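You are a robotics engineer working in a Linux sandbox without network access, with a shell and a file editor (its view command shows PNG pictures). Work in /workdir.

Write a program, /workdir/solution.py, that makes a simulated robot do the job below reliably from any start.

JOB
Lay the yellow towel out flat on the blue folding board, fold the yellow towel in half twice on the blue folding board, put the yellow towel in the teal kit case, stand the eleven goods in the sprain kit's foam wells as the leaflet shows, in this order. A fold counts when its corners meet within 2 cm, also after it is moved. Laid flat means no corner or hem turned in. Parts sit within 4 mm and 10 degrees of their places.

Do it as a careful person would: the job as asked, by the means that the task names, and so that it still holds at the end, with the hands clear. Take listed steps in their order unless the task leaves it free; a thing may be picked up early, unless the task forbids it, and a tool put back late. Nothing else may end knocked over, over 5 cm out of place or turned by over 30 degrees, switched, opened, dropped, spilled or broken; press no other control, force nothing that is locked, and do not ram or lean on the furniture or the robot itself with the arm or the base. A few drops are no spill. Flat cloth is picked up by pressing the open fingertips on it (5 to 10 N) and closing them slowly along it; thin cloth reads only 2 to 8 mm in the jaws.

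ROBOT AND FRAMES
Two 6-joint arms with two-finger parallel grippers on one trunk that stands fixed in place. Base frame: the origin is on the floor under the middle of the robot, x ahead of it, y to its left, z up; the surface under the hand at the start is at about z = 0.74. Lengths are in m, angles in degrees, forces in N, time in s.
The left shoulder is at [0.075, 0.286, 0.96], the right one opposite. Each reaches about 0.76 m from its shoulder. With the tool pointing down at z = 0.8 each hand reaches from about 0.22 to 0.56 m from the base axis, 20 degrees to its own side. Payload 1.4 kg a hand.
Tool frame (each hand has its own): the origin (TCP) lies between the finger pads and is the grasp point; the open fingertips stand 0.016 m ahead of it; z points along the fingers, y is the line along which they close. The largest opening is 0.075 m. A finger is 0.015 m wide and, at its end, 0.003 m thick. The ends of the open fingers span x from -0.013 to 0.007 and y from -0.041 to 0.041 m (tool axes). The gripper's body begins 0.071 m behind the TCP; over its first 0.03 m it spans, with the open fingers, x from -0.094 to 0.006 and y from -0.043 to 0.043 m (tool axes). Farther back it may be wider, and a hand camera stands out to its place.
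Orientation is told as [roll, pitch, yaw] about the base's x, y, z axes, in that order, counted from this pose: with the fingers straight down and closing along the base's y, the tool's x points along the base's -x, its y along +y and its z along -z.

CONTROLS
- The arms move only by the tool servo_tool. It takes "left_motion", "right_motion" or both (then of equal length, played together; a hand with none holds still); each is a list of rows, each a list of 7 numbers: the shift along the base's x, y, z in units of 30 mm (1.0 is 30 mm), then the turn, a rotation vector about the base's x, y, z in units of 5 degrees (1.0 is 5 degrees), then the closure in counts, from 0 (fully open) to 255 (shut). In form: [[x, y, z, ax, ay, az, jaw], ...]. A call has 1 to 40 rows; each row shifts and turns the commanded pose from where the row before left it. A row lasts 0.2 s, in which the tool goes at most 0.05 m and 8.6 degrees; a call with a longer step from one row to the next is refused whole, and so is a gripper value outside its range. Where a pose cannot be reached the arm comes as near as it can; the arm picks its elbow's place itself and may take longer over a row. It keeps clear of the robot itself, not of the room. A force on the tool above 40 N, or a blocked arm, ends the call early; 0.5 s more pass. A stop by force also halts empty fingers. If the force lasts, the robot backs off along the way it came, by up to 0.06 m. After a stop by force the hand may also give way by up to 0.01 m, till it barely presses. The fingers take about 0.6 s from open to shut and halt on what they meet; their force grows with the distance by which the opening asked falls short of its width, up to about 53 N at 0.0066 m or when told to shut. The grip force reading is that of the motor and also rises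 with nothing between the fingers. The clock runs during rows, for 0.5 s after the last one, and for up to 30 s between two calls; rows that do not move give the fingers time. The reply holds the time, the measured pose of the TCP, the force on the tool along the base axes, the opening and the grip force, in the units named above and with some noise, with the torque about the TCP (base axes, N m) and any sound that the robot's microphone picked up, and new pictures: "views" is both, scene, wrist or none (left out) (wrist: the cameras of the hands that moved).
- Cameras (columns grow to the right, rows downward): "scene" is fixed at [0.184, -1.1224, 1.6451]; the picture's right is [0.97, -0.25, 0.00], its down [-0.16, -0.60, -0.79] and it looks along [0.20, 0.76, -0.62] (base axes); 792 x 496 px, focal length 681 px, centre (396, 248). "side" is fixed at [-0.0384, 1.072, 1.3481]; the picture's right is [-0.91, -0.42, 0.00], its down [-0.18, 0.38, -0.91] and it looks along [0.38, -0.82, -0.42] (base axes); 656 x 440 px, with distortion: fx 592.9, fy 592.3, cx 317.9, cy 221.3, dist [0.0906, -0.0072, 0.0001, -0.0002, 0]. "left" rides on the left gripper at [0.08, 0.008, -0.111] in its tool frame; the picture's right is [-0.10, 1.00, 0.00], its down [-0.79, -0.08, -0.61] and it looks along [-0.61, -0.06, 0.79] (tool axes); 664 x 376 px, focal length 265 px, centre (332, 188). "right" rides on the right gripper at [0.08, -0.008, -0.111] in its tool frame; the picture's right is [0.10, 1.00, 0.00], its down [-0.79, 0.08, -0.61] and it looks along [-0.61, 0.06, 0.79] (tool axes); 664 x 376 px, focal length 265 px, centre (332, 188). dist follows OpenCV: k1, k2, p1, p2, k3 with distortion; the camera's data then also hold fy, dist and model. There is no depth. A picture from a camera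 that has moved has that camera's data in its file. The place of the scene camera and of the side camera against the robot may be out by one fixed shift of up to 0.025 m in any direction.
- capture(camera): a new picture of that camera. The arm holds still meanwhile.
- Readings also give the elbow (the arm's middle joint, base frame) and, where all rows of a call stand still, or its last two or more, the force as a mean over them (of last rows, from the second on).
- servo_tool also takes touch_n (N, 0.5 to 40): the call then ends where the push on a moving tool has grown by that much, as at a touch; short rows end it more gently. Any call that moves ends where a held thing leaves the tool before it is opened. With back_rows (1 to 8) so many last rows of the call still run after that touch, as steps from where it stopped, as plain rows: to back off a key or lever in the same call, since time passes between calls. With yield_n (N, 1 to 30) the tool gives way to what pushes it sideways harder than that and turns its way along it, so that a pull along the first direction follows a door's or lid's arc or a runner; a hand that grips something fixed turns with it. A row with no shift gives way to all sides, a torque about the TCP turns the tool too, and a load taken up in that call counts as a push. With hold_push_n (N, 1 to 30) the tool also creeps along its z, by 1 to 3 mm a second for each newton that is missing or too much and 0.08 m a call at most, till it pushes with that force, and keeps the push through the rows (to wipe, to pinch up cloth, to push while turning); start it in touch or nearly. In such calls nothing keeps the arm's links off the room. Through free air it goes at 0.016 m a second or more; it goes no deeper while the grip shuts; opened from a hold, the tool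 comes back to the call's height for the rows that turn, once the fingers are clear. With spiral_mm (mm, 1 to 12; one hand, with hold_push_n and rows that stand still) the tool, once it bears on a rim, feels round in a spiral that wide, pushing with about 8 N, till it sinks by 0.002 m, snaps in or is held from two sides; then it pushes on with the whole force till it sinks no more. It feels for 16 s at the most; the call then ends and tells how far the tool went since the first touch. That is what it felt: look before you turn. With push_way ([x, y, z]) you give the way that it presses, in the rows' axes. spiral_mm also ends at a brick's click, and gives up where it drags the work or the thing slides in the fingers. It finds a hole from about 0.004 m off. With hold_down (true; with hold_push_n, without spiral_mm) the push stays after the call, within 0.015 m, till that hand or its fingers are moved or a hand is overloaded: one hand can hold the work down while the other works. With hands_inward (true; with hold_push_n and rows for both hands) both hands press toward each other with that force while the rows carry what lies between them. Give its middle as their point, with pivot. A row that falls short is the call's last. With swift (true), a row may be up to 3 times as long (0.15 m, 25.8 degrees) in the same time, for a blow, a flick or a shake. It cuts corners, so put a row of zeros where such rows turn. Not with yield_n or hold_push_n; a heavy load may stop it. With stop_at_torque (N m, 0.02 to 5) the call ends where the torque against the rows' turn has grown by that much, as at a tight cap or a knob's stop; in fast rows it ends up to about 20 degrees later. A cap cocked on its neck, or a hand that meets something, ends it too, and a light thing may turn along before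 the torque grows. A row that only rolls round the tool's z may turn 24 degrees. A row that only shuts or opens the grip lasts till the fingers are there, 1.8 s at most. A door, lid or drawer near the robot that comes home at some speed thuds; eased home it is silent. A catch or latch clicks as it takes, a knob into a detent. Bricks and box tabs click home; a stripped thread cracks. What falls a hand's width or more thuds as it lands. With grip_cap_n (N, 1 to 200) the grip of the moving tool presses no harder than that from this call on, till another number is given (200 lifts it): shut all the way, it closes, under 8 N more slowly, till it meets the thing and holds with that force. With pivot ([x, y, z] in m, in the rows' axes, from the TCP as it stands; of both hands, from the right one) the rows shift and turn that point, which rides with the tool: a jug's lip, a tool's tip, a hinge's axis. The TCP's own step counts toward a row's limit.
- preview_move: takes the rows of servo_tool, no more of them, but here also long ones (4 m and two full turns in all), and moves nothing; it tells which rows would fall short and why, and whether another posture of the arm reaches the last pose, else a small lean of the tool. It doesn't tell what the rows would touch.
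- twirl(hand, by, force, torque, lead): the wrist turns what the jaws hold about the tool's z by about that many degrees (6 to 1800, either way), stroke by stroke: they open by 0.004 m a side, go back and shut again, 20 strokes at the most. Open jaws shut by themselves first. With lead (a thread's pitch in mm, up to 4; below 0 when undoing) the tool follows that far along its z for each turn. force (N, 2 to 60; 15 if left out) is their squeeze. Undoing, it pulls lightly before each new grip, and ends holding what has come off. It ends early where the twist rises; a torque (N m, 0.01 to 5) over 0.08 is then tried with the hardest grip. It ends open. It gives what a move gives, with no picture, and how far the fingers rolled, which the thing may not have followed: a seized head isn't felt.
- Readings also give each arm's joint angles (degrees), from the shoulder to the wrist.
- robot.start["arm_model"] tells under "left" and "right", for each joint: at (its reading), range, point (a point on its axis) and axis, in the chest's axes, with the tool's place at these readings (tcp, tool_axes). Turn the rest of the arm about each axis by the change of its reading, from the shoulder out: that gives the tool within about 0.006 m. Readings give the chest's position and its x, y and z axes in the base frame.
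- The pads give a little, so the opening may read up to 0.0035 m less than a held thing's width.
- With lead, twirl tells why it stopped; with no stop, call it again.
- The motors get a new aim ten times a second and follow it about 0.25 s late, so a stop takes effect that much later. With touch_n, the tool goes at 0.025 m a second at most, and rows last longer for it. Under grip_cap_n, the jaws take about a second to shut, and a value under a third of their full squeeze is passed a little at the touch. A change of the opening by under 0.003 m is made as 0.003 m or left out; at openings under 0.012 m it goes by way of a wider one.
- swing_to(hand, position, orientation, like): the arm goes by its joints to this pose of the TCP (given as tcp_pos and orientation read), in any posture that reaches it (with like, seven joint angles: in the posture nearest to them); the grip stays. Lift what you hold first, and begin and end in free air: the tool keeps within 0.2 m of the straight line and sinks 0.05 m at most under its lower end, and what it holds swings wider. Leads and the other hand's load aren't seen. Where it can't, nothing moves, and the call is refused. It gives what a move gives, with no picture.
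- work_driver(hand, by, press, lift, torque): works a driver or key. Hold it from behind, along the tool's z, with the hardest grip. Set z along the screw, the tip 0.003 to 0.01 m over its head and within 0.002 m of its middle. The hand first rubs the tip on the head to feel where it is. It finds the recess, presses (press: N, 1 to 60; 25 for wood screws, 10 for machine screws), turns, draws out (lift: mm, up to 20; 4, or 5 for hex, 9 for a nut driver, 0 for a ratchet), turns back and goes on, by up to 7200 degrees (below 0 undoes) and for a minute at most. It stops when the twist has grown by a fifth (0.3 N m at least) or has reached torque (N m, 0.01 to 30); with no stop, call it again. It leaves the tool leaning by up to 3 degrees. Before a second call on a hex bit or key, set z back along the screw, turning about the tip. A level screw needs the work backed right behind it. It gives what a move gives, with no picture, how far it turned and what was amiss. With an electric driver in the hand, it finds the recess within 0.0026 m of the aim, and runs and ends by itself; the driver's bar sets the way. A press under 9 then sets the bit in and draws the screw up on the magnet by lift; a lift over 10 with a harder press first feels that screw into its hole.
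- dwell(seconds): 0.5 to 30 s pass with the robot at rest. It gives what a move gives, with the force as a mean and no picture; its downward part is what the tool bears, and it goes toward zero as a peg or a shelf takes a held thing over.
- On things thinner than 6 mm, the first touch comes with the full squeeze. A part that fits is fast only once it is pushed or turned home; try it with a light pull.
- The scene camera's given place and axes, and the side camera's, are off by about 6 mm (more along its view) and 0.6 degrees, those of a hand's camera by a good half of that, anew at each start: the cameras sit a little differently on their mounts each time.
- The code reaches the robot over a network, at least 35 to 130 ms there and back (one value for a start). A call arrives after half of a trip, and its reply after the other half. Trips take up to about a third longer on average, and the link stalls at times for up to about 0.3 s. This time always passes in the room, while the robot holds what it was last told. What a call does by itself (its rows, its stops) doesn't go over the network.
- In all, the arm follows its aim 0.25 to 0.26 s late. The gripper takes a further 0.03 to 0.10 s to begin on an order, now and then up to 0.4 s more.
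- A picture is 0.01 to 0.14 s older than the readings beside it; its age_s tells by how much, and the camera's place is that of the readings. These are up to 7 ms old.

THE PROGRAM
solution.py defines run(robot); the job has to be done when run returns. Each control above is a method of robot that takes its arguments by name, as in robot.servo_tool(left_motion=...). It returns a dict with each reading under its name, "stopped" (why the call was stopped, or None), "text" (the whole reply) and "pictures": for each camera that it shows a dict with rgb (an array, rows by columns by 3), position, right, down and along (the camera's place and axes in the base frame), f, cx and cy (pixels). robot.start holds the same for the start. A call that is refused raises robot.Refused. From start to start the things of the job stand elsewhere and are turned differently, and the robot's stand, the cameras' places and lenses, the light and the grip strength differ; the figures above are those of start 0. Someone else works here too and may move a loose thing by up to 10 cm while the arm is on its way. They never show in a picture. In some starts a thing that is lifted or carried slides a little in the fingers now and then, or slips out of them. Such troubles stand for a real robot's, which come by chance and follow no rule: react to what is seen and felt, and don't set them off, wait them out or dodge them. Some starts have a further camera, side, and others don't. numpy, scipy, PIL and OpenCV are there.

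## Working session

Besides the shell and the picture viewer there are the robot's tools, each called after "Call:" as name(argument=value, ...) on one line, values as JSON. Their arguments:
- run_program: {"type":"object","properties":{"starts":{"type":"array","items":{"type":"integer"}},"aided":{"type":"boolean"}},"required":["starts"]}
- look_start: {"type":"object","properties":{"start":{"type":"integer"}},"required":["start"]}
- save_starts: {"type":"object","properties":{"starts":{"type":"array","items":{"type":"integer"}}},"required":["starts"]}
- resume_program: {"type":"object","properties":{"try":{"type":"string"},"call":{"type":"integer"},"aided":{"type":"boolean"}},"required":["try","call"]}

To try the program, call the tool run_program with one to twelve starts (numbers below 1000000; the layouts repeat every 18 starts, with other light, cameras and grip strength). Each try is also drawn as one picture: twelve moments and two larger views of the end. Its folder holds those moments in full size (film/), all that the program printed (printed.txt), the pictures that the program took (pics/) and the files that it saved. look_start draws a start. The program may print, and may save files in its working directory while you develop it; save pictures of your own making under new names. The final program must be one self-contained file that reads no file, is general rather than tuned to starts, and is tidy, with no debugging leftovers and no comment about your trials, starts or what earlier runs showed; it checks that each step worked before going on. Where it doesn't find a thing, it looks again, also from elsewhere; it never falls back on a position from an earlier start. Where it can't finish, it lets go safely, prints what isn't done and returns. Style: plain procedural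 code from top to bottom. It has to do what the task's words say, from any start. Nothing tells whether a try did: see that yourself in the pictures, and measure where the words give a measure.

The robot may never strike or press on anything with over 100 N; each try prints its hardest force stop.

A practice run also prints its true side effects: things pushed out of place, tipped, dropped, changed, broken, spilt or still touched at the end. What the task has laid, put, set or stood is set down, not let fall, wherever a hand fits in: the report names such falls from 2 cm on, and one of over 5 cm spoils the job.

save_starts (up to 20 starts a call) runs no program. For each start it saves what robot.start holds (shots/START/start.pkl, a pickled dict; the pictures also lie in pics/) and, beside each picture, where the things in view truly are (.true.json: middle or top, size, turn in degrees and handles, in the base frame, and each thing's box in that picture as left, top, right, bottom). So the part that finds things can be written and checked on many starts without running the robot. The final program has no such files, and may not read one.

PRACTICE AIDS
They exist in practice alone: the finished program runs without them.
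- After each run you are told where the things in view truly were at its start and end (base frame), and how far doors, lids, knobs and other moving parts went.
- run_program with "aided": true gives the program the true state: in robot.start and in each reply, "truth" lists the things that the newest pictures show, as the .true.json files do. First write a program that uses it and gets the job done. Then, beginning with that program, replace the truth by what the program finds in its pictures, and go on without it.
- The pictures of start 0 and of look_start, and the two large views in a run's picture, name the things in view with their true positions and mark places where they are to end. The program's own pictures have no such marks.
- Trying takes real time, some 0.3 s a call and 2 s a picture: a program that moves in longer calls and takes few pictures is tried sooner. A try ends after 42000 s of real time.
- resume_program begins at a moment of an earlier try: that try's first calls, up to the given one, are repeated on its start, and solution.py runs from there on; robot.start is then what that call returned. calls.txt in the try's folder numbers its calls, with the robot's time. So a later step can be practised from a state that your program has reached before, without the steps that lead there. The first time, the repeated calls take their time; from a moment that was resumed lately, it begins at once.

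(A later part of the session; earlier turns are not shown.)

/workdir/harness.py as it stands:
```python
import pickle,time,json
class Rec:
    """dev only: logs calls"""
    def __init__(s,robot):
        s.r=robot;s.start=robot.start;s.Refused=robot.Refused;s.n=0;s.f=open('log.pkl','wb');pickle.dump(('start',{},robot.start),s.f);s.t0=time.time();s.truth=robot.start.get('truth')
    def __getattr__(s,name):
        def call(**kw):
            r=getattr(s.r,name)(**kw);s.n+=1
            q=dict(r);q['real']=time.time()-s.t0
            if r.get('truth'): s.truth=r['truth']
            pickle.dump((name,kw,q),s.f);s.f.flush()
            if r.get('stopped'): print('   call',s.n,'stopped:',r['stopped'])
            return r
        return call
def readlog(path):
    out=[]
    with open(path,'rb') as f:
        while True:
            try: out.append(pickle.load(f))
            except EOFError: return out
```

```bash
cd /workdir && cat src/e_towel.py
```

```text
# ------------------------------------------------------------------------------------ handling the towel

BESIDE, OVERHANG = 0.017, 0.016


class Missed(Exception):
    """A grip did not take, or did not hold."""


def rest_pose(hand):
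    heading = 40 * DEG * SIDE[hand]
    return at_height(S.base[hand][:2] + 0.27 * direction(heading), 1.02), attitude(heading, 10 * DEG)


def travel(hand, pose, width=None):
    """Go to a pose through free air, first rising if the hand is low."""
    if tool_pose(hand)[0][2] < BOARD_Z + 0.08:
        glide({hand: [shifted(tool_pose(hand), (BOARD_Z + 0.1 - tool_pose(hand)[0][2]) * UP)]})
    swing({hand: pose}, None if width is None else {hand: width})


def edge_grip(hand, point, inward, width=0.039, outer=-0.007, turns=(-10, 10), heading=None, top=BOARD_Z + 0.003):
    """How to pinch the cloth at a point of its edge, with the outer finger this far within or outside that edge."""
    dip = np.arcsin((0.0022 + 0.73 * (top - BOARD_Z)) / width) if outer < 0 else 0.0
    turns, sides, tilts = combinations(np.linspace(*turns, 9) * DEG, [1, -1], np.arange(-40, 60, 2.5) * DEG)
    headings = inward + turns + sides * np.pi / 2
    axes = rot_z(headings) @ rot_x(-sides * dip) @ attitude(0, tilts)
    middles = point + (outer + width / 2) * direction(inward + turns)
    cost = 2 * turns ** 2 + (tilts - 8 * DEG) ** 2 + (0 if heading is None else 0.2 * wrap(headings - heading) ** 2)
    pose, cost = easiest(hand, at_height(middles, top), axes, cost, width)
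    inner = FINGERTIPS + [0, width / 2 * np.sign(pose[1][:2, 1] @ direction(inward)), 0]
    return SimpleNamespace(pose=pose, cost=cost, width=width, pin=inner)


def corner_grip(hand, corner, hem, heading=None):
    """How to pinch one of a corner's two hems, right beside the corner."""
    along = corner.hems[hem]
    inward = heading_of(along) + (np.pi / 2, -np.pi / 2)[hem]
    return edge_grip(hand, corner.point + BESIDE * along, inward, turns=((-45, 10), (-10, 45))[hem], heading=heading)


def holds_cloth(hand):
    return 0.001 < opening(hand) < 0.04


def hover(grips):
    if not all(np.isfinite(grip.cost) for grip in grips.values()):
        raise Missed("the cloth is out of reach")
    swing({hand: shifted(grip.pose, 0.075 * UP) for hand, grip in grips.items()},
          {hand: grip.width for hand, grip in grips.items()})


def pinch(grips):
    """Press the open fingertips on the cloth, close them slowly and lift a little; tells which spots they hold."""
    glide({hand: [shifted(grip.pose, 0.04 * UP), shifted(grip.pose, 0.001 * UP)] for hand, grip in grips.items()},
          [0.025, 0.015], free=False)
    bear_down(grips, 6)
    places = {hand: (tool_pose(hand)[0] + tool_pose(hand)[1] @ grip.pin)[:2] for hand, grip in grips.items()}
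    rows = int(max(grip.width for grip in grips.values()) / 0.0048)
    if not work_jaws({hand: np.linspace(opening(hand), 0, rows) for hand in grips}, hold_push_n=7, push_way=[0, 0, -1]):
        work_jaws({hand: np.zeros(2) for hand in grips}, free=False)
    for hand, grip in grips.items():
        grip.shut = tip_of(hand), heading_now(hand), roll_now(hand)
    inward = {hand: 0.004 * unit(tip_of(OTHER[hand]) - tip_of(hand)) * (S.jaw[OTHER[hand]] == 0) for hand in grips}
    for hand in grips:
        inward[hand] += 0.6 * at_height(places[hand] - tip_of(hand)[:2], 0.0)
    for _ in range(2):
        if glide({hand: [shifted(tool_pose(hand), 0.035 * UP + inward[hand])] for hand in grips}, 0.015):
            break
    if not all(holds_cloth(hand) for hand in grips):
        raise Missed("the fingers closed on nothing")
    return places


def pinch_corners(choices):
    """Pinch corners, each given with its hem and a heading, after a close look at them."""
    hover({hand: corner_grip(hand, *choice) for hand, choice in choices.items()})
    seen = {hand: look_again(hand, choice[0]) for hand, choice in choices.items()}
    if any(seen[hand] is None and choices[hand][0].clean for hand in choices):
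        raise Missed("the corner is not where it was")
    seen = {hand: seen[hand] or choices[hand][0] for hand in choices}
    grips = {hand: corner_grip(hand, seen[hand], *choices[hand][1:]) for hand in choices}
    if not all(np.isfinite(grip.cost) for grip in grips.values()):
        raise Missed("the corner is out of reach")
    return seen, pinch(grips)


def lead(ways, stride=0.03):
    """Lead the fingertips of one hand or both, with the cloth, through stops of (point, heading)."""
    plans = {}
    for hand, stops in ways.items():
        plans[hand], costs = zip(*[pose_for_tip(hand, *stop) for stop in stops])
        if not np.isfinite(costs).all():
            raise Missed("the towel's way is out of reach")
    if not glide(plans, stride) or not all(holds_cloth(hand) for hand in ways):
        raise Missed("the towel slipped or the arm was stopped")


def let_go(hands, outward=(0, 0)):
    """Open the fingers and draw them off the cloth, brushing its hem outward."""
    away = at_height(outward, 0.0)
    start = {hand: (tool_pose(hand), max(opening(hand), 0.004)) for hand in hands}
    steps = np.array([(0, 0, 0.008), (0.15, 0.001, 0.016), (0.35, 0.002, 0.024), (0.6, 0.005, 0.03),
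                      (0.85, 0.012, 0.03), (1, 0.025, 0.03), (1, 0.045, 0.03), (1, 0.07, 0.03), (1, 0.085, 0.03)])
    follow({hand: [joints_for(hand, shifted(pose, share * away + z * UP)) for share, z, _ in steps]
            for hand, (pose, _) in start.items()}, {hand: width + steps[:, 2] for hand, (_, width) in start.items()})


def give_up_grips():
    """Set down whatever the hands still hold of the towel, and clear the board."""
    holding = [hand for hand in HANDS if S.jaw[hand] == 0 and holds_cloth(hand)]
    for hand in holding:
        spot = np.clip(tip_of(hand)[:2], S.x[BOARD][:2] - BOARD_HALF + 0.08, S.x[BOARD][:2] + BOARD_HALF - 0.08)
        options = [pose_for_tip(hand, at_height(xy, BOARD_Z + 0.03), heading_now(hand))
                   for xy in ([spot] if len(holding) == 1 else []) + [tip_of(hand)]]
        glide({hand: [next((pose for pose, cost in options if np.isfinite(cost)), tool_pose(hand))]}, 0.025)
    if holding:
        let_go(holding)
    for hand in HANDS:
        travel(hand, rest_pose(hand), OPEN)


def lay_out(ends, headings, way, length, drag, low=0.014):
    """Let the cloth hang from the hands, then draw it along `way` over the board till they are at their ends."""
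    ways = {}
    for hand, end in ends.items():
        stops = [(length + drag - 0.04, length + 0.03), (length + drag, length + 0.03),
                 (length + drag - 0.025, length), (0.045, low + 0.03), (0, low)]
        ways[hand] = [(at_height(end - back * direction(way), BOARD_Z + z), headings[hand]) for back, z in stops]
        middle = (tip_of(hand) + ways[hand][0][0]) / 2
        ways[hand].insert(0, (at_height((tip_of(hand) + middle) / 2, BOARD_Z + 0.55 * length), heading_now(hand)))
    lead(ways, [0.03, 0.035, 0.015, 0.015, 0.025, 0.02])


# --------------------------------------------------------------------------------- laying the towel flat

def near_right(depth):
    """Where the near right corner of a towel of this depth lies best for both arms."""
    near, right = S.x[BOARD][:2] - BOARD_HALF
    return np.array([np.clip(0.27, near + 0.014, near + 2 * BOARD_HALF[0] - depth - 0.014), right + 0.018])


def lay_sheet(span, headings):
    """Lay the towel, held beside two neighbouring corners, from the near side of the board to the far side."""
    depth = TOWEL_SIDES[int(span + 2 * BESIDE < TOWEL_SIDES.mean() - 0.004)]
    end = near_right(depth) + [depth - OVERHANG, BESIDE + 0.003]
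    lay_out({"right": end, "left": end + [0, span - 0.006]}, headings, 0, depth - OVERHANG, 0.035)
    let_go(HANDS, (0.01, 0))


def draw_tail(shape):
    """Pick the towel up with the left hand and draw it out, so that a corner trails; gives that corner."""
    start = outermost(shape, norm(shape.outline - shape.outline.mean(0)))
    if start.clean:
        grip = min((edge_grip("left", start.point + 0.06 * along, heading_of(along) + turn, depth=0.024)
                    for along, turn in zip(start.hems, (np.pi / 2, -np.pi / 2))), key=lambda grip: grip.cost)
    else:
        grip = edge_grip("left", start.point + 0.026 * unit(shape.outline.mean(0) - start.point), 0, 2, (-80, 80),
                         depth=0)
    hover({"left": grip})
    pinch({"left": grip})
    line = near_right(0.2) + [0.07, 0.04]
    lay_out({"left": line + [0, 0.365]}, {"left": 0}, np.pi / 2, 0.385, 0.08, 0.02)
    held = tip_of("left")[:2]
    shape = survey_towel("right", patch(line + [0, 0.05], 0.1), wanted=lambda points: points[:, 1] < line[1] + 0.17)
    tail = outermost(shape, norm(shape.outline - held))
    note("tail", shape, [tail.point])
    return tail


def unfurl(shape):
    """Get from a heap to two neighbouring corners: the one that trails, and the one that hangs lowest beside it."""
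    tail = draw_tail(shape)
    hem = min((0, 1), key=lambda hem: corner_grip("right", tail, hem).cost)
    if norm(tail.point - tip_of("left")[:2]) < 0.25:
        raise Missed("the towel hangs too short")
    span = norm(pinch_corners({"right": (tail, hem)})[1]["right"] - tip_of("left")[:2])
    report("C", HANDS)
    end = near_right(0.2) + [0.015, 0.015]
    lay_out({"right": end, "left": end + [0, span - 0.008]}, {"right": 30 * DEG, "left": 0}, np.pi, 0.23, 0.05)
    let_go(["left"])
    shape = survey_towel("left", patch(end + [0.17, span / 2], 0.12), wanted=lambda points: points[:, 0] > end[0] + 0.1)
    apex = outermost(shape, shape.outline[:, 0])
    note("apex", shape, [apex.point])
    place = pinch_corners({"left": (apex, 1, heading_of(apex.hems[1]) + np.pi)})[1]["left"]
    report("B", HANDS)
    span = np.clip(norm(place - tip_of("right")[:2]), *TOWEL_SIDES - 2 * BESIDE - 0.005)
    P("span", norm(place - tip_of("right")[:2]))
    lay_sheet(span, {"right": 10 * DEG, "left": 90 * DEG})


def best_hem(shape):
    """The whole straight hem with two clean corners that the hands can best take, as a choice for each hand."""
    corners, best, choice = [corner for corner in corners_of(shape) if corner.clean], np.inf, None
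    for left, right in zip(corners, corners[1:] + corners[:1]):
        length = norm(left.point - right.point)
        if TOWEL_SIDES[0] - 0.035 < length < TOWEL_SIDES[1] + 0.012 and bulge(shape, left, right) < 0.025:
            for pair in ({"left": (left, 0), "right": (right, 1)}, {"left": (right, 1), "right": (left, 0)}):
                way = heading_of(pair["left"][0].point - pair["right"][0].point)
                pair = {hand: (*pair[hand], way) for hand in HANDS}
                takes = [corner_grip(hand, *pair[hand]) for hand in HANDS]
                gap = arm_gap("left", *[joints_for(hand, take.pose) for hand, take in zip(HANDS, takes)])
                cost = sum(take.cost for take in takes) + wrap(way - np.pi / 2) ** 2
                if cost < best and gap > 0.02 and abs(wrap(way - np.pi / 2)) < 105 * DEG:
                    best, choice = cost, pair
    return choice


def ready_to_fold(shape):
    """Whether the towel lies flat, on the board, and where the hands can fold it."""
    corners = four_corners(shape)
    points = np.array([corner.point for corner in corners])
    return (lies_flat(shape) and outside_box(to_frame(S.x[BOARD], points), BOARD_HALF).max() < FLAT_MARGIN
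            and abs(heading_of(points[1] - points[0])) < 20 * DEG
            and np.isfinite(corner_grip("right", corners[0], 1).cost)
            and pose_for_tip("right", at_height(points[1] + [-OVERHANG, BESIDE], BOARD_Z + 0.014), np.pi / 2)[1] < 1.5)


FLAT_MARGIN = 0.004


def lay_flat():
    """Work on the towel until it lies flat on the board; gives its shape."""
    relaid = 0
    for _ in range(16):
        give_up_grips()
        shape = survey_towel("left", patch(near_right(0.285) + 0.14, 0.15))
        note("whole %d" % lies_flat(shape), shape, [c.point for c in corners_of(shape) if c.clean])
        if ready_to_fold(shape):
            return shape
        choice = best_hem(shape) if shape.spread > 0.6 and relaid < 3 else None
        relaid = relaid + 1 if choice else 0
        try:
            if choice:
                places = pinch_corners(choice)[1]
                report("pair", HANDS)
                lay_sheet(norm(places["left"] - places["right"]), dict.fromkeys(HANDS, np.pi / 2))
            else:
                unfurl(shape)
        except Missed as why:
            P("missed:", why, S.reply["stopped"], [opening(h) for h in HANDS])
    raise Stuck("the towel does not come to lie flat")


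# ------------------------------------------------------------------------------------- folding the towel

def arc(start, end, headings, high, low, shares):
    """Stops on a bow from one point to another."""
    return [(at_height(start + (end - start) * share, BOARD_Z + low + high * np.sin(np.pi * share) ** 0.8),
             headings[0] + wrap(headings[1] - headings[0]) * share) for share in shares]


def first_fold(shape):
    """Fold the near hem onto the far one, with a hand beside each corner."""
    corners = four_corners(shape)
    way = heading_of(corners[3].point - corners[0].point)
    starts, places = pinch_corners({"right": (corners[0], 1, way), "left": (corners[3], 0, way)})
    report("fold", HANDS)
    goals = {"right": corners[1], "left": corners[2]}
    beside = {hand: (places[hand] - starts[hand].point) @ direction(way) for hand in HANDS}
    for shares in ((0.12, 0.3, 0.5), (0.7, 0.87, 0.96, 1)):
        hem = heading_of(goals["left"].point - goals["right"].point)
        ends = {hand: goals[hand].point + beside[hand] * direction(hem) + OVERHANG * direction(hem + np.pi / 2)
                for hand in HANDS}
        excess = max(norm(ends["left"] - ends["right"]) - norm(places["left"] - places["right"]) + 0.002, 0)
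        slack = {hand: -SIDE[hand] * (excess / 2 + 0.003 * (shares[-1] < 1)) * direction(hem) for hand in HANDS}
        lead({hand: arc(places[hand] + slack[hand], ends[hand] + slack[hand], (way, hem), 0.08, 0.013, shares)
              for hand in HANDS}, 0.022)
        if shares[-1] < 1:
            goals = {hand: look_again(hand, goals[hand]) or goals[hand] for hand in HANDS}
            P("goals", [goals[h].point for h in HANDS], corners_true())
    P("ends", ends, beside, [tip_of(h) for h in HANDS])
    let_go(HANDS, 0.01 * direction(hem - np.pi / 2))


def pinch_side(shape, side, beside, layers, width, outer):
    """Pinch all layers on the left or the right side, some way from the far corner.

    Gives the corners and, in the frame of that corner and that side, the spot held and how the hand shut."""
    for step in range(2):
        corners = four_corners(shape)
        far, near = (corners[i].point for i in ((2, 3) if side > 0 else (1, 0)))
        grip = edge_grip("left", far + beside * unit(near - far), heading_of(near - far) + side * np.pi / 2, width, outer,
                         top=BOARD_Z + 0.003 * layers)
        if step == 0:
            hover({"left": grip})
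            shape = towel_shape(shape.views + [look("left")], top_of(layers))
    spot = pinch({"left": grip})["left"]
    frame = np.r_[far, heading_of(far - near)]
    return corners, SimpleNamespace(spot=to_frame(frame, spot), place=to_frame(frame, grip.shut[0]),
                                    heading=grip.shut[1] - frame[2], roll=grip.shut[2])


def lead_left(frame, hold, stops, stride):
    """Lead the left hand through stops of (way to the right, height, share of the first roll) from its place in a frame."""
    lead({"left": [(at_height(from_frame(frame, hold.place - [0, right]), BOARD_Z + z), frame[2] + hold.heading,
                    share * hold.roll) for right, z, share in stops]}, stride)


def second_fold(shape):
    """Fold the strip's right end onto its left end."""
    corners, hold = pinch_side(shape, -1, K.beside2, 2, K.width2, K.outer2)
    report("fold2", ["left"]); wide("left", "fold2")
    start, far = tip_of("left")[:2], corners[2]
    way = heading_of(far.point - corners[3].point)
    headings = heading_now("left"), way + hold.heading
    high = sides_of(corners)[1] / 2 - hold.spot[1] + K.peak2
    for stops in (((0.15, 0.7 * high), (0.32, 0.93 * high), (0.52, high)), ((0.7, 0.88 * high), (0.87, 0.58 * high), (0.96, K.low2 + 0.012), (1, K.low2))):
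        end = from_frame(np.r_[far.point, way], hold.spot * [1, -1] + K.off2)
        lead({"left": [(at_height(start + share * (end - start), BOARD_Z + z), headings[0] + share * wrap(headings[1] - headings[0]),
                        -share * K.roll2 * np.sign(np.cos(headings[1]))) for share, z in stops]}, 0.018)
        if stops[-1][0] < 1:
            far = look_again("left", far, top_of(2), 0.045) or far
            P("goal", corners[2].point, far.point, hold, corners_true().tolist())
    P("end", end, tip_of("left"), tool_pose("left")[1][:, 2]); full("left", "end2"); P(corners_true().tolist())
    let_go(["left"], K.brush2 * direction(way + np.pi / 2))


def put_in_case(shape):
    """Carry the folded towel by its hems, near its four corners, and lay it in the case's bay."""
    corners, hold = pinch_side(shape, 1, K.beside3, 4, K.width3, K.outer3)
    report("carry", ["left"]); wide("left", "carry")
    deep, length = sides_of(corners).reshape(2, 2).mean(0)
    hang = length - 0.02
    frame = np.r_[corners[2].point, heading_of(corners[2].point - corners[3].point)]
    lead_left(frame, hold, [(0.3 * hang, 0.7 * hang, 0.5), (0.7 * hang, hang + 0.01, 0), (0.8 * hang, hang + 0.05, 0)], 0.02)
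    frame = np.r_[from_frame(S.x[CASE], BAY_MIDDLE + [deep / 2, length / 2 + 0.005]), S.x[CASE][2]]
    lead_left(frame, hold, [(hang + 0.015, hang + 0.05, 0), (hang + 0.015, hang + 0.015, 0)], [0.025, 0.015])
    shot("left", "hang"); P("  hang", length, hold, opening("left"), ((corners_true() - tip_of("left")) * 1000).round().tolist())
    lead_left(frame, hold, [(hang - 0.025, hang - 0.02, 0), (0.3 * hang, 0.5 * hang, 0.5), (0.01, 0.04, 1), (0, K.low3, 1)], 0.015)
    shot("left", "laid"); P("  laid", ((corners_true() - tip_of("left")) * 1000).round().tolist())
    let_go(["left"], K.brush * direction(frame[2] + np.pi / 2))


K = SimpleNamespace(beside2=0.055, width2=0.055, outer2=-0.003, off2=np.array([0.0, 0.0]), low2=0.022, roll2=0, brush2=0.01, peak2=0.005,
                    brush=0.012, beside3=0.045, width3=0.07, outer3=-0.003, low3=0.016)
```

```bash
cd /workdir && sed -n 1,200p devlib.py && cat lib.py && cat runs/010_start0/solution.py && cat tmp/dry.py && cat fake.py
```

```text
import sys,os,pickle,traceback
from harness import *
np.set_printoptions(precision=3,suppress=True,linewidth=220)
F=open('dev.txt','w') if '/runs/' in os.getcwd() else sys.stdout
def P(*a): print(*a,file=F,flush=True)
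def start_no(): return int(os.getcwd().split('start')[-1].split('_')[0])
def true_towel():
    T=[t for t in (S.robot.truth or []) if 'towel' in t['name']]
    return T[0] if T else None
def map_image(shape,marks=(),T=None,title=''):
    g=level_grid(from_frame(S.x[CASE],BAY_MIDDLE) if 'bay' in title else S.x[BOARD],.23,.0015)[::-1,::-1];im=np.zeros(g.shape[:2]+(3,),np.float32)
    for v in shape.views[::-1]:
        uv=project(v,at_height(g,BOARD_Z+.002));m=in_sight(v,uv);im[m]=sample(v.rgb,uv)[m]
    im=np.ascontiguousarray(im.astype(np.uint8));px=lambda p:tuple(np.round((g[0,0]-np.asarray(p)[:2])[::-1]/.0015).astype(int).tolist())
    for p,c in zip(shape.outline[::2],shape.clear[::2]): cv2.circle(im,px(p),0,(0,255,0) if c else (255,0,255))
    for p in marks: cv2.drawMarker(im,px(p),(255,255,255),0,9)
    if T:
        for k,p in enumerate(T['own_corners']): cv2.circle(im,px(p),4,(255,0,0));cv2.putText(im,'%d:%d'%(k,p[2]*1000-746),tuple(np.array(px(p))+5),0,.35,(255,255,255))
    cv2.putText(im,title,(3,12),0,.42,(255,80,80));return im
NOTE=[0]
def note(tag,shape=None,marks=()):
    T=true_towel();NOTE[0]+=1
    P(tag,'call',S.robot.n,'t',S.reply['clock'],'real %d'%(time.time()-S.robot.t0),'open',[opening(h) for h in HANDS],'spread %.2f views %s clear %.2f'%(shape.spread,[int(v.located) for v in shape.views],shape.clear.mean()) if shape else '',T and (T['lies_open'],T['own_corners']))
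    if shape is not None: cv2.imwrite('m%02d.png'%NOTE[0],map_image(shape,marks,T,'%d %s %s'%(start_no(),tag,T and T['lies_open']))[...,::-1])
def snapshot(path=None):
    d={k:v for k,v in S.__dict__.items() if k!='robot'};d['_truth']=S.robot.truth;d['_n']=S.robot.n
    d['reply']={k:v for k,v in d['reply'].items() if k not in('pictures','arm_model')}
    pickle.dump(d,open(path or 'snap%03d.pkl'%S.robot.n,'wb'));P('snapshot',S.robot.n)
def restore(robot,path):
    S.__dict__.clear();d=pickle.load(open('/workdir/runs/'+path,'rb'));S.robot=robot;robot.truth=d.pop('_truth');robot.n=d.pop('_n');S.__dict__.update(d)
def run_no(): return int(os.path.basename(os.getcwd()).split('_')[0])
def shot(cam,tag):
    p=S.robot.capture(camera=cam)['pictures'][cam];NOTE[0]+=1;im=np.ascontiguousarray(p['rgb'][...,::-1])
    if cam in HANDS: im=im[68:,178:486]
    cv2.putText(im,'%d %s %s'%(run_no(),cam,tag),(3,12),0,.42,(80,80,255));cv2.imwrite('m%02d.png'%NOTE[0],im)
def corners_true(): return np.array(true_towel()['own_corners'])
def report(tag,hands):
    S.robot.capture(camera='scene')
    P('  ',tag,[(h,np.sort((norm(corners_true()-tip_of(h))*1000).round())[:2],opening(h)) for h in hands])
def gaps(tag,shape):
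    C=corners_true();D=norm(C[:,None]-C)*1000
    r=cv2.minAreaRect(shape.outline.astype(np.float32))
    P('GAPS',tag,np.sort(D[np.triu_indices(4,1)]).round(),'xy',np.sort(norm((C[:,None]-C)[...,:2])[np.triu_indices(4,1)]*1000).round()[[1,5]],((C-[0,0,.746])*1000).round().astype(int).tolist(),'rect',np.round(r[1],4),'sides',sides_of(four_corners(shape)))
def resume(robot,snap,n=None):
    restore(robot,snap);take_readings(robot.start)
    if n: robot.n=n
    for h in HANDS:
        S.aim[h]=forward(h,S.q[h]);S.doubt[h][:,0,0]+=(2*DEG)**2;S.jaw[h]=OPEN if opening(h)>.07 else opening(h) if opening(h)>.012 else 0
def wide(cam,tag):
    p=S.robot.capture(camera=cam)['pictures'][cam];NOTE[0]+=1;im=np.ascontiguousarray(p['rgb'][...,::-1])
    im=im[100:300,232:432] if cam in HANDS else im
    im=cv2.resize(im,(308,308),interpolation=cv2.INTER_CUBIC)
    cv2.putText(im,'%d %s %s'%(run_no(),cam,tag),(3,12),0,.42,(80,80,255));cv2.imwrite('m%02d.png'%NOTE[0],im)
def watch(cam,point,half,tag):
    v=make_view(cam,S.robot.capture(camera=cam)['pictures'][cam]);NOTE[0]+=1
    uv=project(v,np.asarray(point,float));r=max(half*v.f/norm(point-v.pose[0]),12)
    im=cv2.resize(cv2.getRectSubPix(v.rgb,(int(2*r),int(2*r)),tuple(uv.tolist())),(308,308),interpolation=cv2.INTER_CUBIC).clip(0,255).astype(np.uint8)[...,::-1].copy()
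    cv2.putText(im,'%d %s %s'%(run_no(),cam,tag),(3,12),0,.42,(80,80,255));cv2.imwrite('m%02d.png'%NOTE[0],im)
def full(cam,tag):
    p=S.robot.capture(camera=cam)['pictures'][cam];NOTE[0]+=1;im=cv2.resize(np.ascontiguousarray(p['rgb'][:300,150:514,::-1]),(308,308),interpolation=cv2.INTER_AREA)
    cv2.putText(im,'%d %s %s'%(run_no(),cam,tag),(3,12),0,.42,(80,80,255));cv2.imwrite('m%02d.png'%NOTE[0],im)
import glob
SRC=''.join(open(f).read() for f in sorted(glob.glob('/workdir/src/[a-y]_*.py')))
open('/workdir/tmp/all.py','w').write(SRC)
exec(compile(SRC,'/workdir/tmp/all.py','exec'))
import os,sys
if '/runs/' not in os.getcwd() and os.path.exists('/workdir/tmp/a.png'): os.remove('/workdir/tmp/a.png')
import sys,os;sys.path.insert(0,'/workdir')
exec(open('/workdir/lib.py').read());exec(open('/workdir/devlib.py').read())
_pinch=pinch
def pinch(grips):
    try: r=_pinch(grips)
    except Missed: P('  pinch missed',[opening(h) for h in grips],S.reply['stopped']);raise
    P('  pinch slide',[((r[h]-(g.pose[0]+g.pose[1]@FINGERTIPS)[:2])*1000).round(1) for h,g in grips.items()],'tilt',[round(np.arccos(-g.pose[1][2,2])/DEG) for g in grips.values()],[opening(h) for h in grips]);return r
_give=give_up_grips
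def give_up_grips():
    if S.reply['clock']>250 and not hasattr(S,'flat'): raise Stuck('dev time')
    _give()
def job():
    shape=lay_flat();S.flat=1;snapshot();first_fold(shape);give_up_grips()
    mid=shape.outline.mean(0)
    shape=survey_towel('left',patch(mid+[.065,0],(.08,.16)),BOARD_Z+2*CLOTH);note('fold1',shape);gaps('1',shape)
    second_fold(shape)
    shape=survey_towel('left',patch(mid+[.065,-.075],.085),BOARD_Z+4*CLOTH);note('fold2',shape);gaps('2',shape)
    put_in_case(shape)
    shape=survey_towel('left',patch(from_frame(S.x[CASE],BAY_MIDDLE),.1),BOARD_Z+4*CLOTH);note('bay',shape);gaps('3',shape)
def run(robot):
    robot=Rec(robot);set_up(robot);begin_calibration(robot.start['pictures'])
    try: job()
    except Exception: P(traceback.format_exc()[-700:]);P(S.reply['stopped'],S.reply['text'][:200])
import sys,os,numpy as np,cv2;sys.path.insert(0,'/workdir')
import fake
for s in map(int,sys.argv[1:]):
    os.makedirs(f'/workdir/tmp/runs/000_start{s}',exist_ok=True);os.chdir(f'/workdir/tmp/runs/000_start{s}')
    M={'__name__':'m'};exec(compile(open('/workdir/solution.py').read(),'solution.py','exec'),M);S=M['S'];G={'n':0}
    def look(cam):
        if 'poly' not in G: G['poly']=S.x[:2]+.09*M['direction'](np.arange(7)*.9)
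        v=M['SimpleNamespace'](camera=cam,f=S.lens[cam][0],centre=S.lens[cam][1],located=1);tcp,ax=M['tool_pose'](cam);pl,tu=M['camera_mount'](cam,S.x);v.pose=(tcp+ax@pl,ax@tu)
        v.hidden=M['hand_outline'](cam,M['opening'](cam));uv=np.stack(np.meshgrid(np.arange(664)+.5,np.arange(376)+.5),-1);xy=M['on_level'](v,uv,.748)[...,:2]
        p=G['poly'];v.yellow=(M['cross'](np.roll(p,-1,0)-p,xy[...,None,:]-p)>0).all(-1);v.blue=v.teal=v.pale=~v.yellow;v.rgb=np.stack([v.yellow*200.]*3,-1);return v
    M['look']=look;lay=M['lay_out']
    def lay_out(ends,hd,way,length,*a):
        lay(ends,hd,way,length,*a);A=np.array
        if len(ends)==1 and way>0: e=ends['left'];G['poly']=e+A([[0,0],[-.06,-.29],[0,-.35],[.06,-.29]])
        elif len(ends)==1: G['poly']=ends['left']+A([[-.07,-.01],[.07,-.01],[.07,.14],[-.07,.14]])
        elif way>1: r,l=ends['right'],ends['left'];G['poly']=A([r,r+[.19,.19],l])
        else:
            G['n']+=1;r=ends['right'];w,d=(.27,.3) if s%2 else (.3,.27);G['poly']=r+[.016,-.017]+A([[-d,0],[0,0],[0,w],[-d,w]])
            if G['n']==1: p=G['poly'];G['poly']=A([p[0],p[1]-[.05,0],p[1]+[0,.05],p[2],p[3]])
    M['lay_out']=lay_out
    def wrapf(name,f):
        old=M[name]
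        def new(sh): old(sh);G['poly']=f(G['poly'].copy())
        M[name]=new
    def f1(p): p[[0,3]]=(p[[0,3]]+p[[1,2]])/2;return p
    def f2(p): p[[2,3]]=(p[[2,3]]+p[[1,0]])/2;return p
    wrapf('first_fold',f1);wrapf('second_fold',f2)
    M['true_towel']=lambda:{'own_corners':np.zeros((4,3)).tolist(),'lies_open':0}
    M['run'](fake.Fake(s));t=open('dev.txt').read();print(s,S.reply['clock'],[l[:150] for l in t.split('\n') if l.startswith(('missed','GAPS 3')) or 'Error' in l or 'Stuck' in l or 'Missed' in l][-3:],t[-500:] if 'Error' in t else '')
"""dev: kinematic stand-in for the robot to catch code errors; pictures are the start's"""
import sys;sys.path.insert(0,'/workdir')
import pickle,numpy as np
from scipy.spatial.transform import Rotation as Ro
class Fake:
    Refused=RuntimeError
    def __init__(s,n): s.start=pickle.load(open(f'/workdir/shots/{n}/start.pkl','rb'));s.r=dict(s.start);s.r['stopped']=None
    def servo_tool(s,**kw):
        r=dict(s.r);r['pictures']={};r['text']=''
        for h in('left','right'):
            for row in kw.get(h+'_motion',[]):
                r[h+'_tcp_pos']=list(np.array(r[h+'_tcp_pos'])+np.array(row[:3])*.03)
                r[h+'_orientation']=list((Ro.from_rotvec(np.array(row[3:6])*5,degrees=True)*Ro.from_euler('xyz',r[h+'_orientation'],degrees=True)).as_euler('xyz',degrees=True))
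                r[h+'_gripper_width']=max(.003,.075*(1-row[6]/255))
        for h in('left','right'):
            if h+'_motion' in kw and 'hold_push_n' in kw: r[h+'_tcp_pos'][2]+=.02
        r['clock']+=.5+.2*len(kw.get('left_motion') or kw['right_motion']);s.r=r;return r
    def capture(s,camera): return {'pictures':{camera:s.start['pictures'][camera]},'stopped':None}
```

```bash
cd /workdir && sed -n 135,168p src/b_sight.py; cat brief.py maps.py calls.py dev.py harness.py; ls runs | head -100; ls runs/010_start0
```

```text
def real_pose(hand, part, q, play, slack):
    tcp, axes = forward(hand, q + joint_errors(part, q, play) + slack)
    return tcp + part[SHIFT], axes


def camera_mount(hand, x):
    part = x[PART[hand]]
    return S.mount[hand][0] + part[MOUNT_SHIFT], turn_of(part[MOUNT_TURN]) @ S.mount[hand][1]


def camera_pose(view, x, slack):
    part = x[PART[view.camera]]
    if view.camera not in HANDS:
        place, axes = S.mount[view.camera]
        return place + part[3:], turn_of(part[:3]) @ axes
    tcp, axes = real_pose(view.camera, part, view.q, view.play, slack[:6])
    place, turn = camera_mount(view.camera, x)
    return tcp + axes @ place + slack[6:], axes @ turn


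def given_pose(picture):
    axes = Rotation.from_matrix(np.c_[picture["right"], picture["down"], picture["along"]]).as_matrix()
    return np.array(picture["position"]), axes


def rectangle_edges(middle, half, count, extent):
    """Points and outward normals along a rectangle's sides."""
    along = np.linspace(-extent, extent, count)[:, None]
    normals = np.array([[1, 0], [-1, 0], [0, 1], [0, -1]])
    points = [middle + (normal + along * normal[::-1]) * half for normal in normals]
    return np.vstack(points), np.repeat(normals, count, 0)


def well_edges(kind, middle):
import sys,re
run=sys.argv[1]
for s in sys.argv[2:]:
    o=[]
    for l in open(f'/workdir/runs/{run}_start{s}/dev.txt'):
        l=l.strip()
        if ' call ' in l and ' real ' in l:
            m=re.match(r'(.*) call (\d+) t (\d+)\S* real (\d+) .*spread (\S+) views (\[.*?\]) clear (\S+) \((\S+),',l)
            if m: l='\n [%s c%s t%s sp%s/%s v%s cl%s]'%(m[1],m[2],m[3],m[5],m[8],m[6].replace(', ','')[1:-1],m[7])
        l=re.sub(r'array|np\.float64|[\[\]\(\)\',]','',l) if not l.startswith('\n') else l
        l=re.sub(r'(\d\.\d{4})\d+',r'\1',l);l=re.sub(r'(?<=\d)\.(?!\d)','',l);l=re.sub(r' +',' ',l).replace('pinch slide','ps').replace('left','L').replace('right','R')
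        if l.startswith(('File','^','Traceback','snapshot','None clock')) or not l: continue
        o.append(l[:150])
    print('==',s,' | '.join(o))
import sys,glob,cv2,numpy as np,os
run=sys.argv[1];sc=float(sys.argv[2]);cols=int(sys.argv[3]);ims=[]
if os.path.exists('tmp/a.png'): os.remove('tmp/a.png')
for s in sys.argv[4:]:
    s,_,sel=s.partition(':')
    for f in sorted(glob.glob(f'runs/{run}_start{s}/m*.png' if run!='-' else f'runs/{s}_start*/m*.png'))[slice(*[int(x) if x else None for x in sel.split(':')]) if sel else slice(None)]:
        ims.append(cv2.resize(cv2.resize(cv2.imread(f),(308,308)),None,fx=sc,fy=sc,interpolation=cv2.INTER_AREA))
ims+=[ims[0]*0]*(-len(ims)%cols)
cv2.imwrite('tmp/a.png',np.vstack([np.hstack(ims[i:i+cols]) for i in range(0,len(ims),cols)]))
import sys;sys.path.insert(0,'/workdir')
from harness import *
import numpy as np
np.set_printoptions(precision=3,suppress=True,linewidth=200)
L=readlog(f'runs/{sys.argv[1]}/log.pkl')
for i,(n,kw,r) in enumerate(L):
    if int(sys.argv[2])<=i<=int(sys.argv[3]):
        if 'clock' not in r: print(i,n,kw);continue
        hs=[h for h in('left','right') if h+'_motion' in kw or kw.get('hand')==h]
        print(i,'t%.1f'%r['clock'],*[f"{h[0]}{len(kw.get(h+'_motion',[]))} {np.array(r[h+'_tcp_pos'])} w{r[h+'_gripper_width']*1000:.1f} F{r[h+'_force']}" for h in hs],[k for k in kw if 'motion' not in k] or '',(r['stopped'] or '')[:60])
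import pickle,json,glob,numpy as np,cv2
from PIL import Image
from tile import tile
np.set_printoptions(precision=4,suppress=True,linewidth=170)
def start(s): return pickle.load(open(f'/workdir/shots/{s}/start.pkl','rb'))
def truth(s):
    T={}
    for f in glob.glob(f'/workdir/shots/{s}/pics/*.true.json'):
        for t in json.load(open(f))['things']:
            T[(t['name'],tuple(t.get('centre',t.get('top'))))]=t
    return list(T.values())
def show(a,out='/workdir/tmp/a.png'): Image.fromarray(np.clip(a,0,255).astype(np.uint8)).save(out)
COL=[(220,0,0),(0,150,0),(0,0,230),(200,130,0),(160,0,160),(0,160,160),(0,0,0),(120,120,120)]*3
def plot(series,w=380,h=260,title='',line=False,equal=False):
    P=np.vstack([np.c_[x,y] for x,y in series]);lo,hi=P.min(0),P.max(0);m=(hi-lo)*.06+1e-9;lo=lo-m;hi=hi+m
    if equal:
        sc=max((hi-lo)/[w,h]);c=(hi+lo)/2;lo=c-sc*np.array([w,h])/2;hi=c+sc*np.array([w,h])/2
    im=np.full((h,w,3),255,np.uint8);f=lambda x,y:(int((x-lo[0])/(hi[0]-lo[0])*w),int(h-(y-lo[1])/(hi[1]-lo[1])*h))
    for a in(0,1):
        st=10**np.floor(np.log10((hi[a]-lo[a])/2.5));st*=1 if (hi[a]-lo[a])/st<7 else 2 if (hi[a]-lo[a])/st<14 else 5
        for t in np.arange(np.ceil(lo[a]/st)*st,hi[a],st):
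            p,q=(f(t,lo[1]),f(t,hi[1])) if a==0 else (f(lo[0],t),f(hi[0],t))
            cv2.line(im,p,q,(225,225,225) if abs(t)>1e-9 else (170,170,170),1);cv2.putText(im,'%.4g'%round(t,8),(p[0]+1,p[1]-2),0,.33,(0,0,0))
    for k,(x,y) in enumerate(series):
        pts=[f(a,b) for a,b in zip(x,y)]
        for p in pts: cv2.circle(im,p,2,COL[k],-1)
        if line: cv2.polylines(im,[np.array(pts)],False,COL[k])
    cv2.putText(im,title,(40,12),0,.45,(0,0,0));cv2.rectangle(im,(0,0),(w-1,h-1),(0,0,0));return im
import pickle,time,json
class Rec:
    """dev only: logs calls"""
    def __init__(s,robot):
        s.r=robot;s.start=robot.start;s.Refused=robot.Refused;s.n=0;s.f=open('log.pkl','wb');pickle.dump(('start',{},robot.start),s.f);s.t0=time.time();s.truth=robot.start.get('truth')
    def __getattr__(s,name):
        def call(**kw):
            r=getattr(s.r,name)(**kw);s.n+=1
            q=dict(r);q['real']=time.time()-s.t0
            if r.get('truth'): s.truth=r['truth']
            pickle.dump((name,kw,q),s.f);s.f.flush()
            if r.get('stopped'): print('   call',s.n,'stopped:',r['stopped'])
            return r
        return call
def readlog(path):
    out=[]
    with open(path,'rb') as f:
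        while True:
            try: out.append(pickle.load(f))
            except EOFError: return out
002_start0
003_start0
003_start10
003_start3
003_start8
004_start0
004_start10
004_start3
004_start8
005_start0
005_start1
005_start10
005_start11
005_start2
005_start3
005_start4
005_start5
005_start6
005_start7
005_start8
005_start9
006_start4
007_start4
008_start4
009_start4
010_start0
010_start1
010_start10
010_start11
010_start2
010_start3
010_start4
010_start5
010_start6
010_start7
010_start8
010_start9
011_start10
012_start10
013_start10
014_start10
015_start10
016_start10
017_start10
018_start10
019_start10
020_start10
calls.txt
dev.txt
film
film.png
log.pkl
m01.png
m02.png
m03.png
m04.png
m05.png
m06.png
m07.png
m08.png
m09.png
m10.png
m11.png
m12.png
pics
printed.txt
snap064.pkl
solution.py
```

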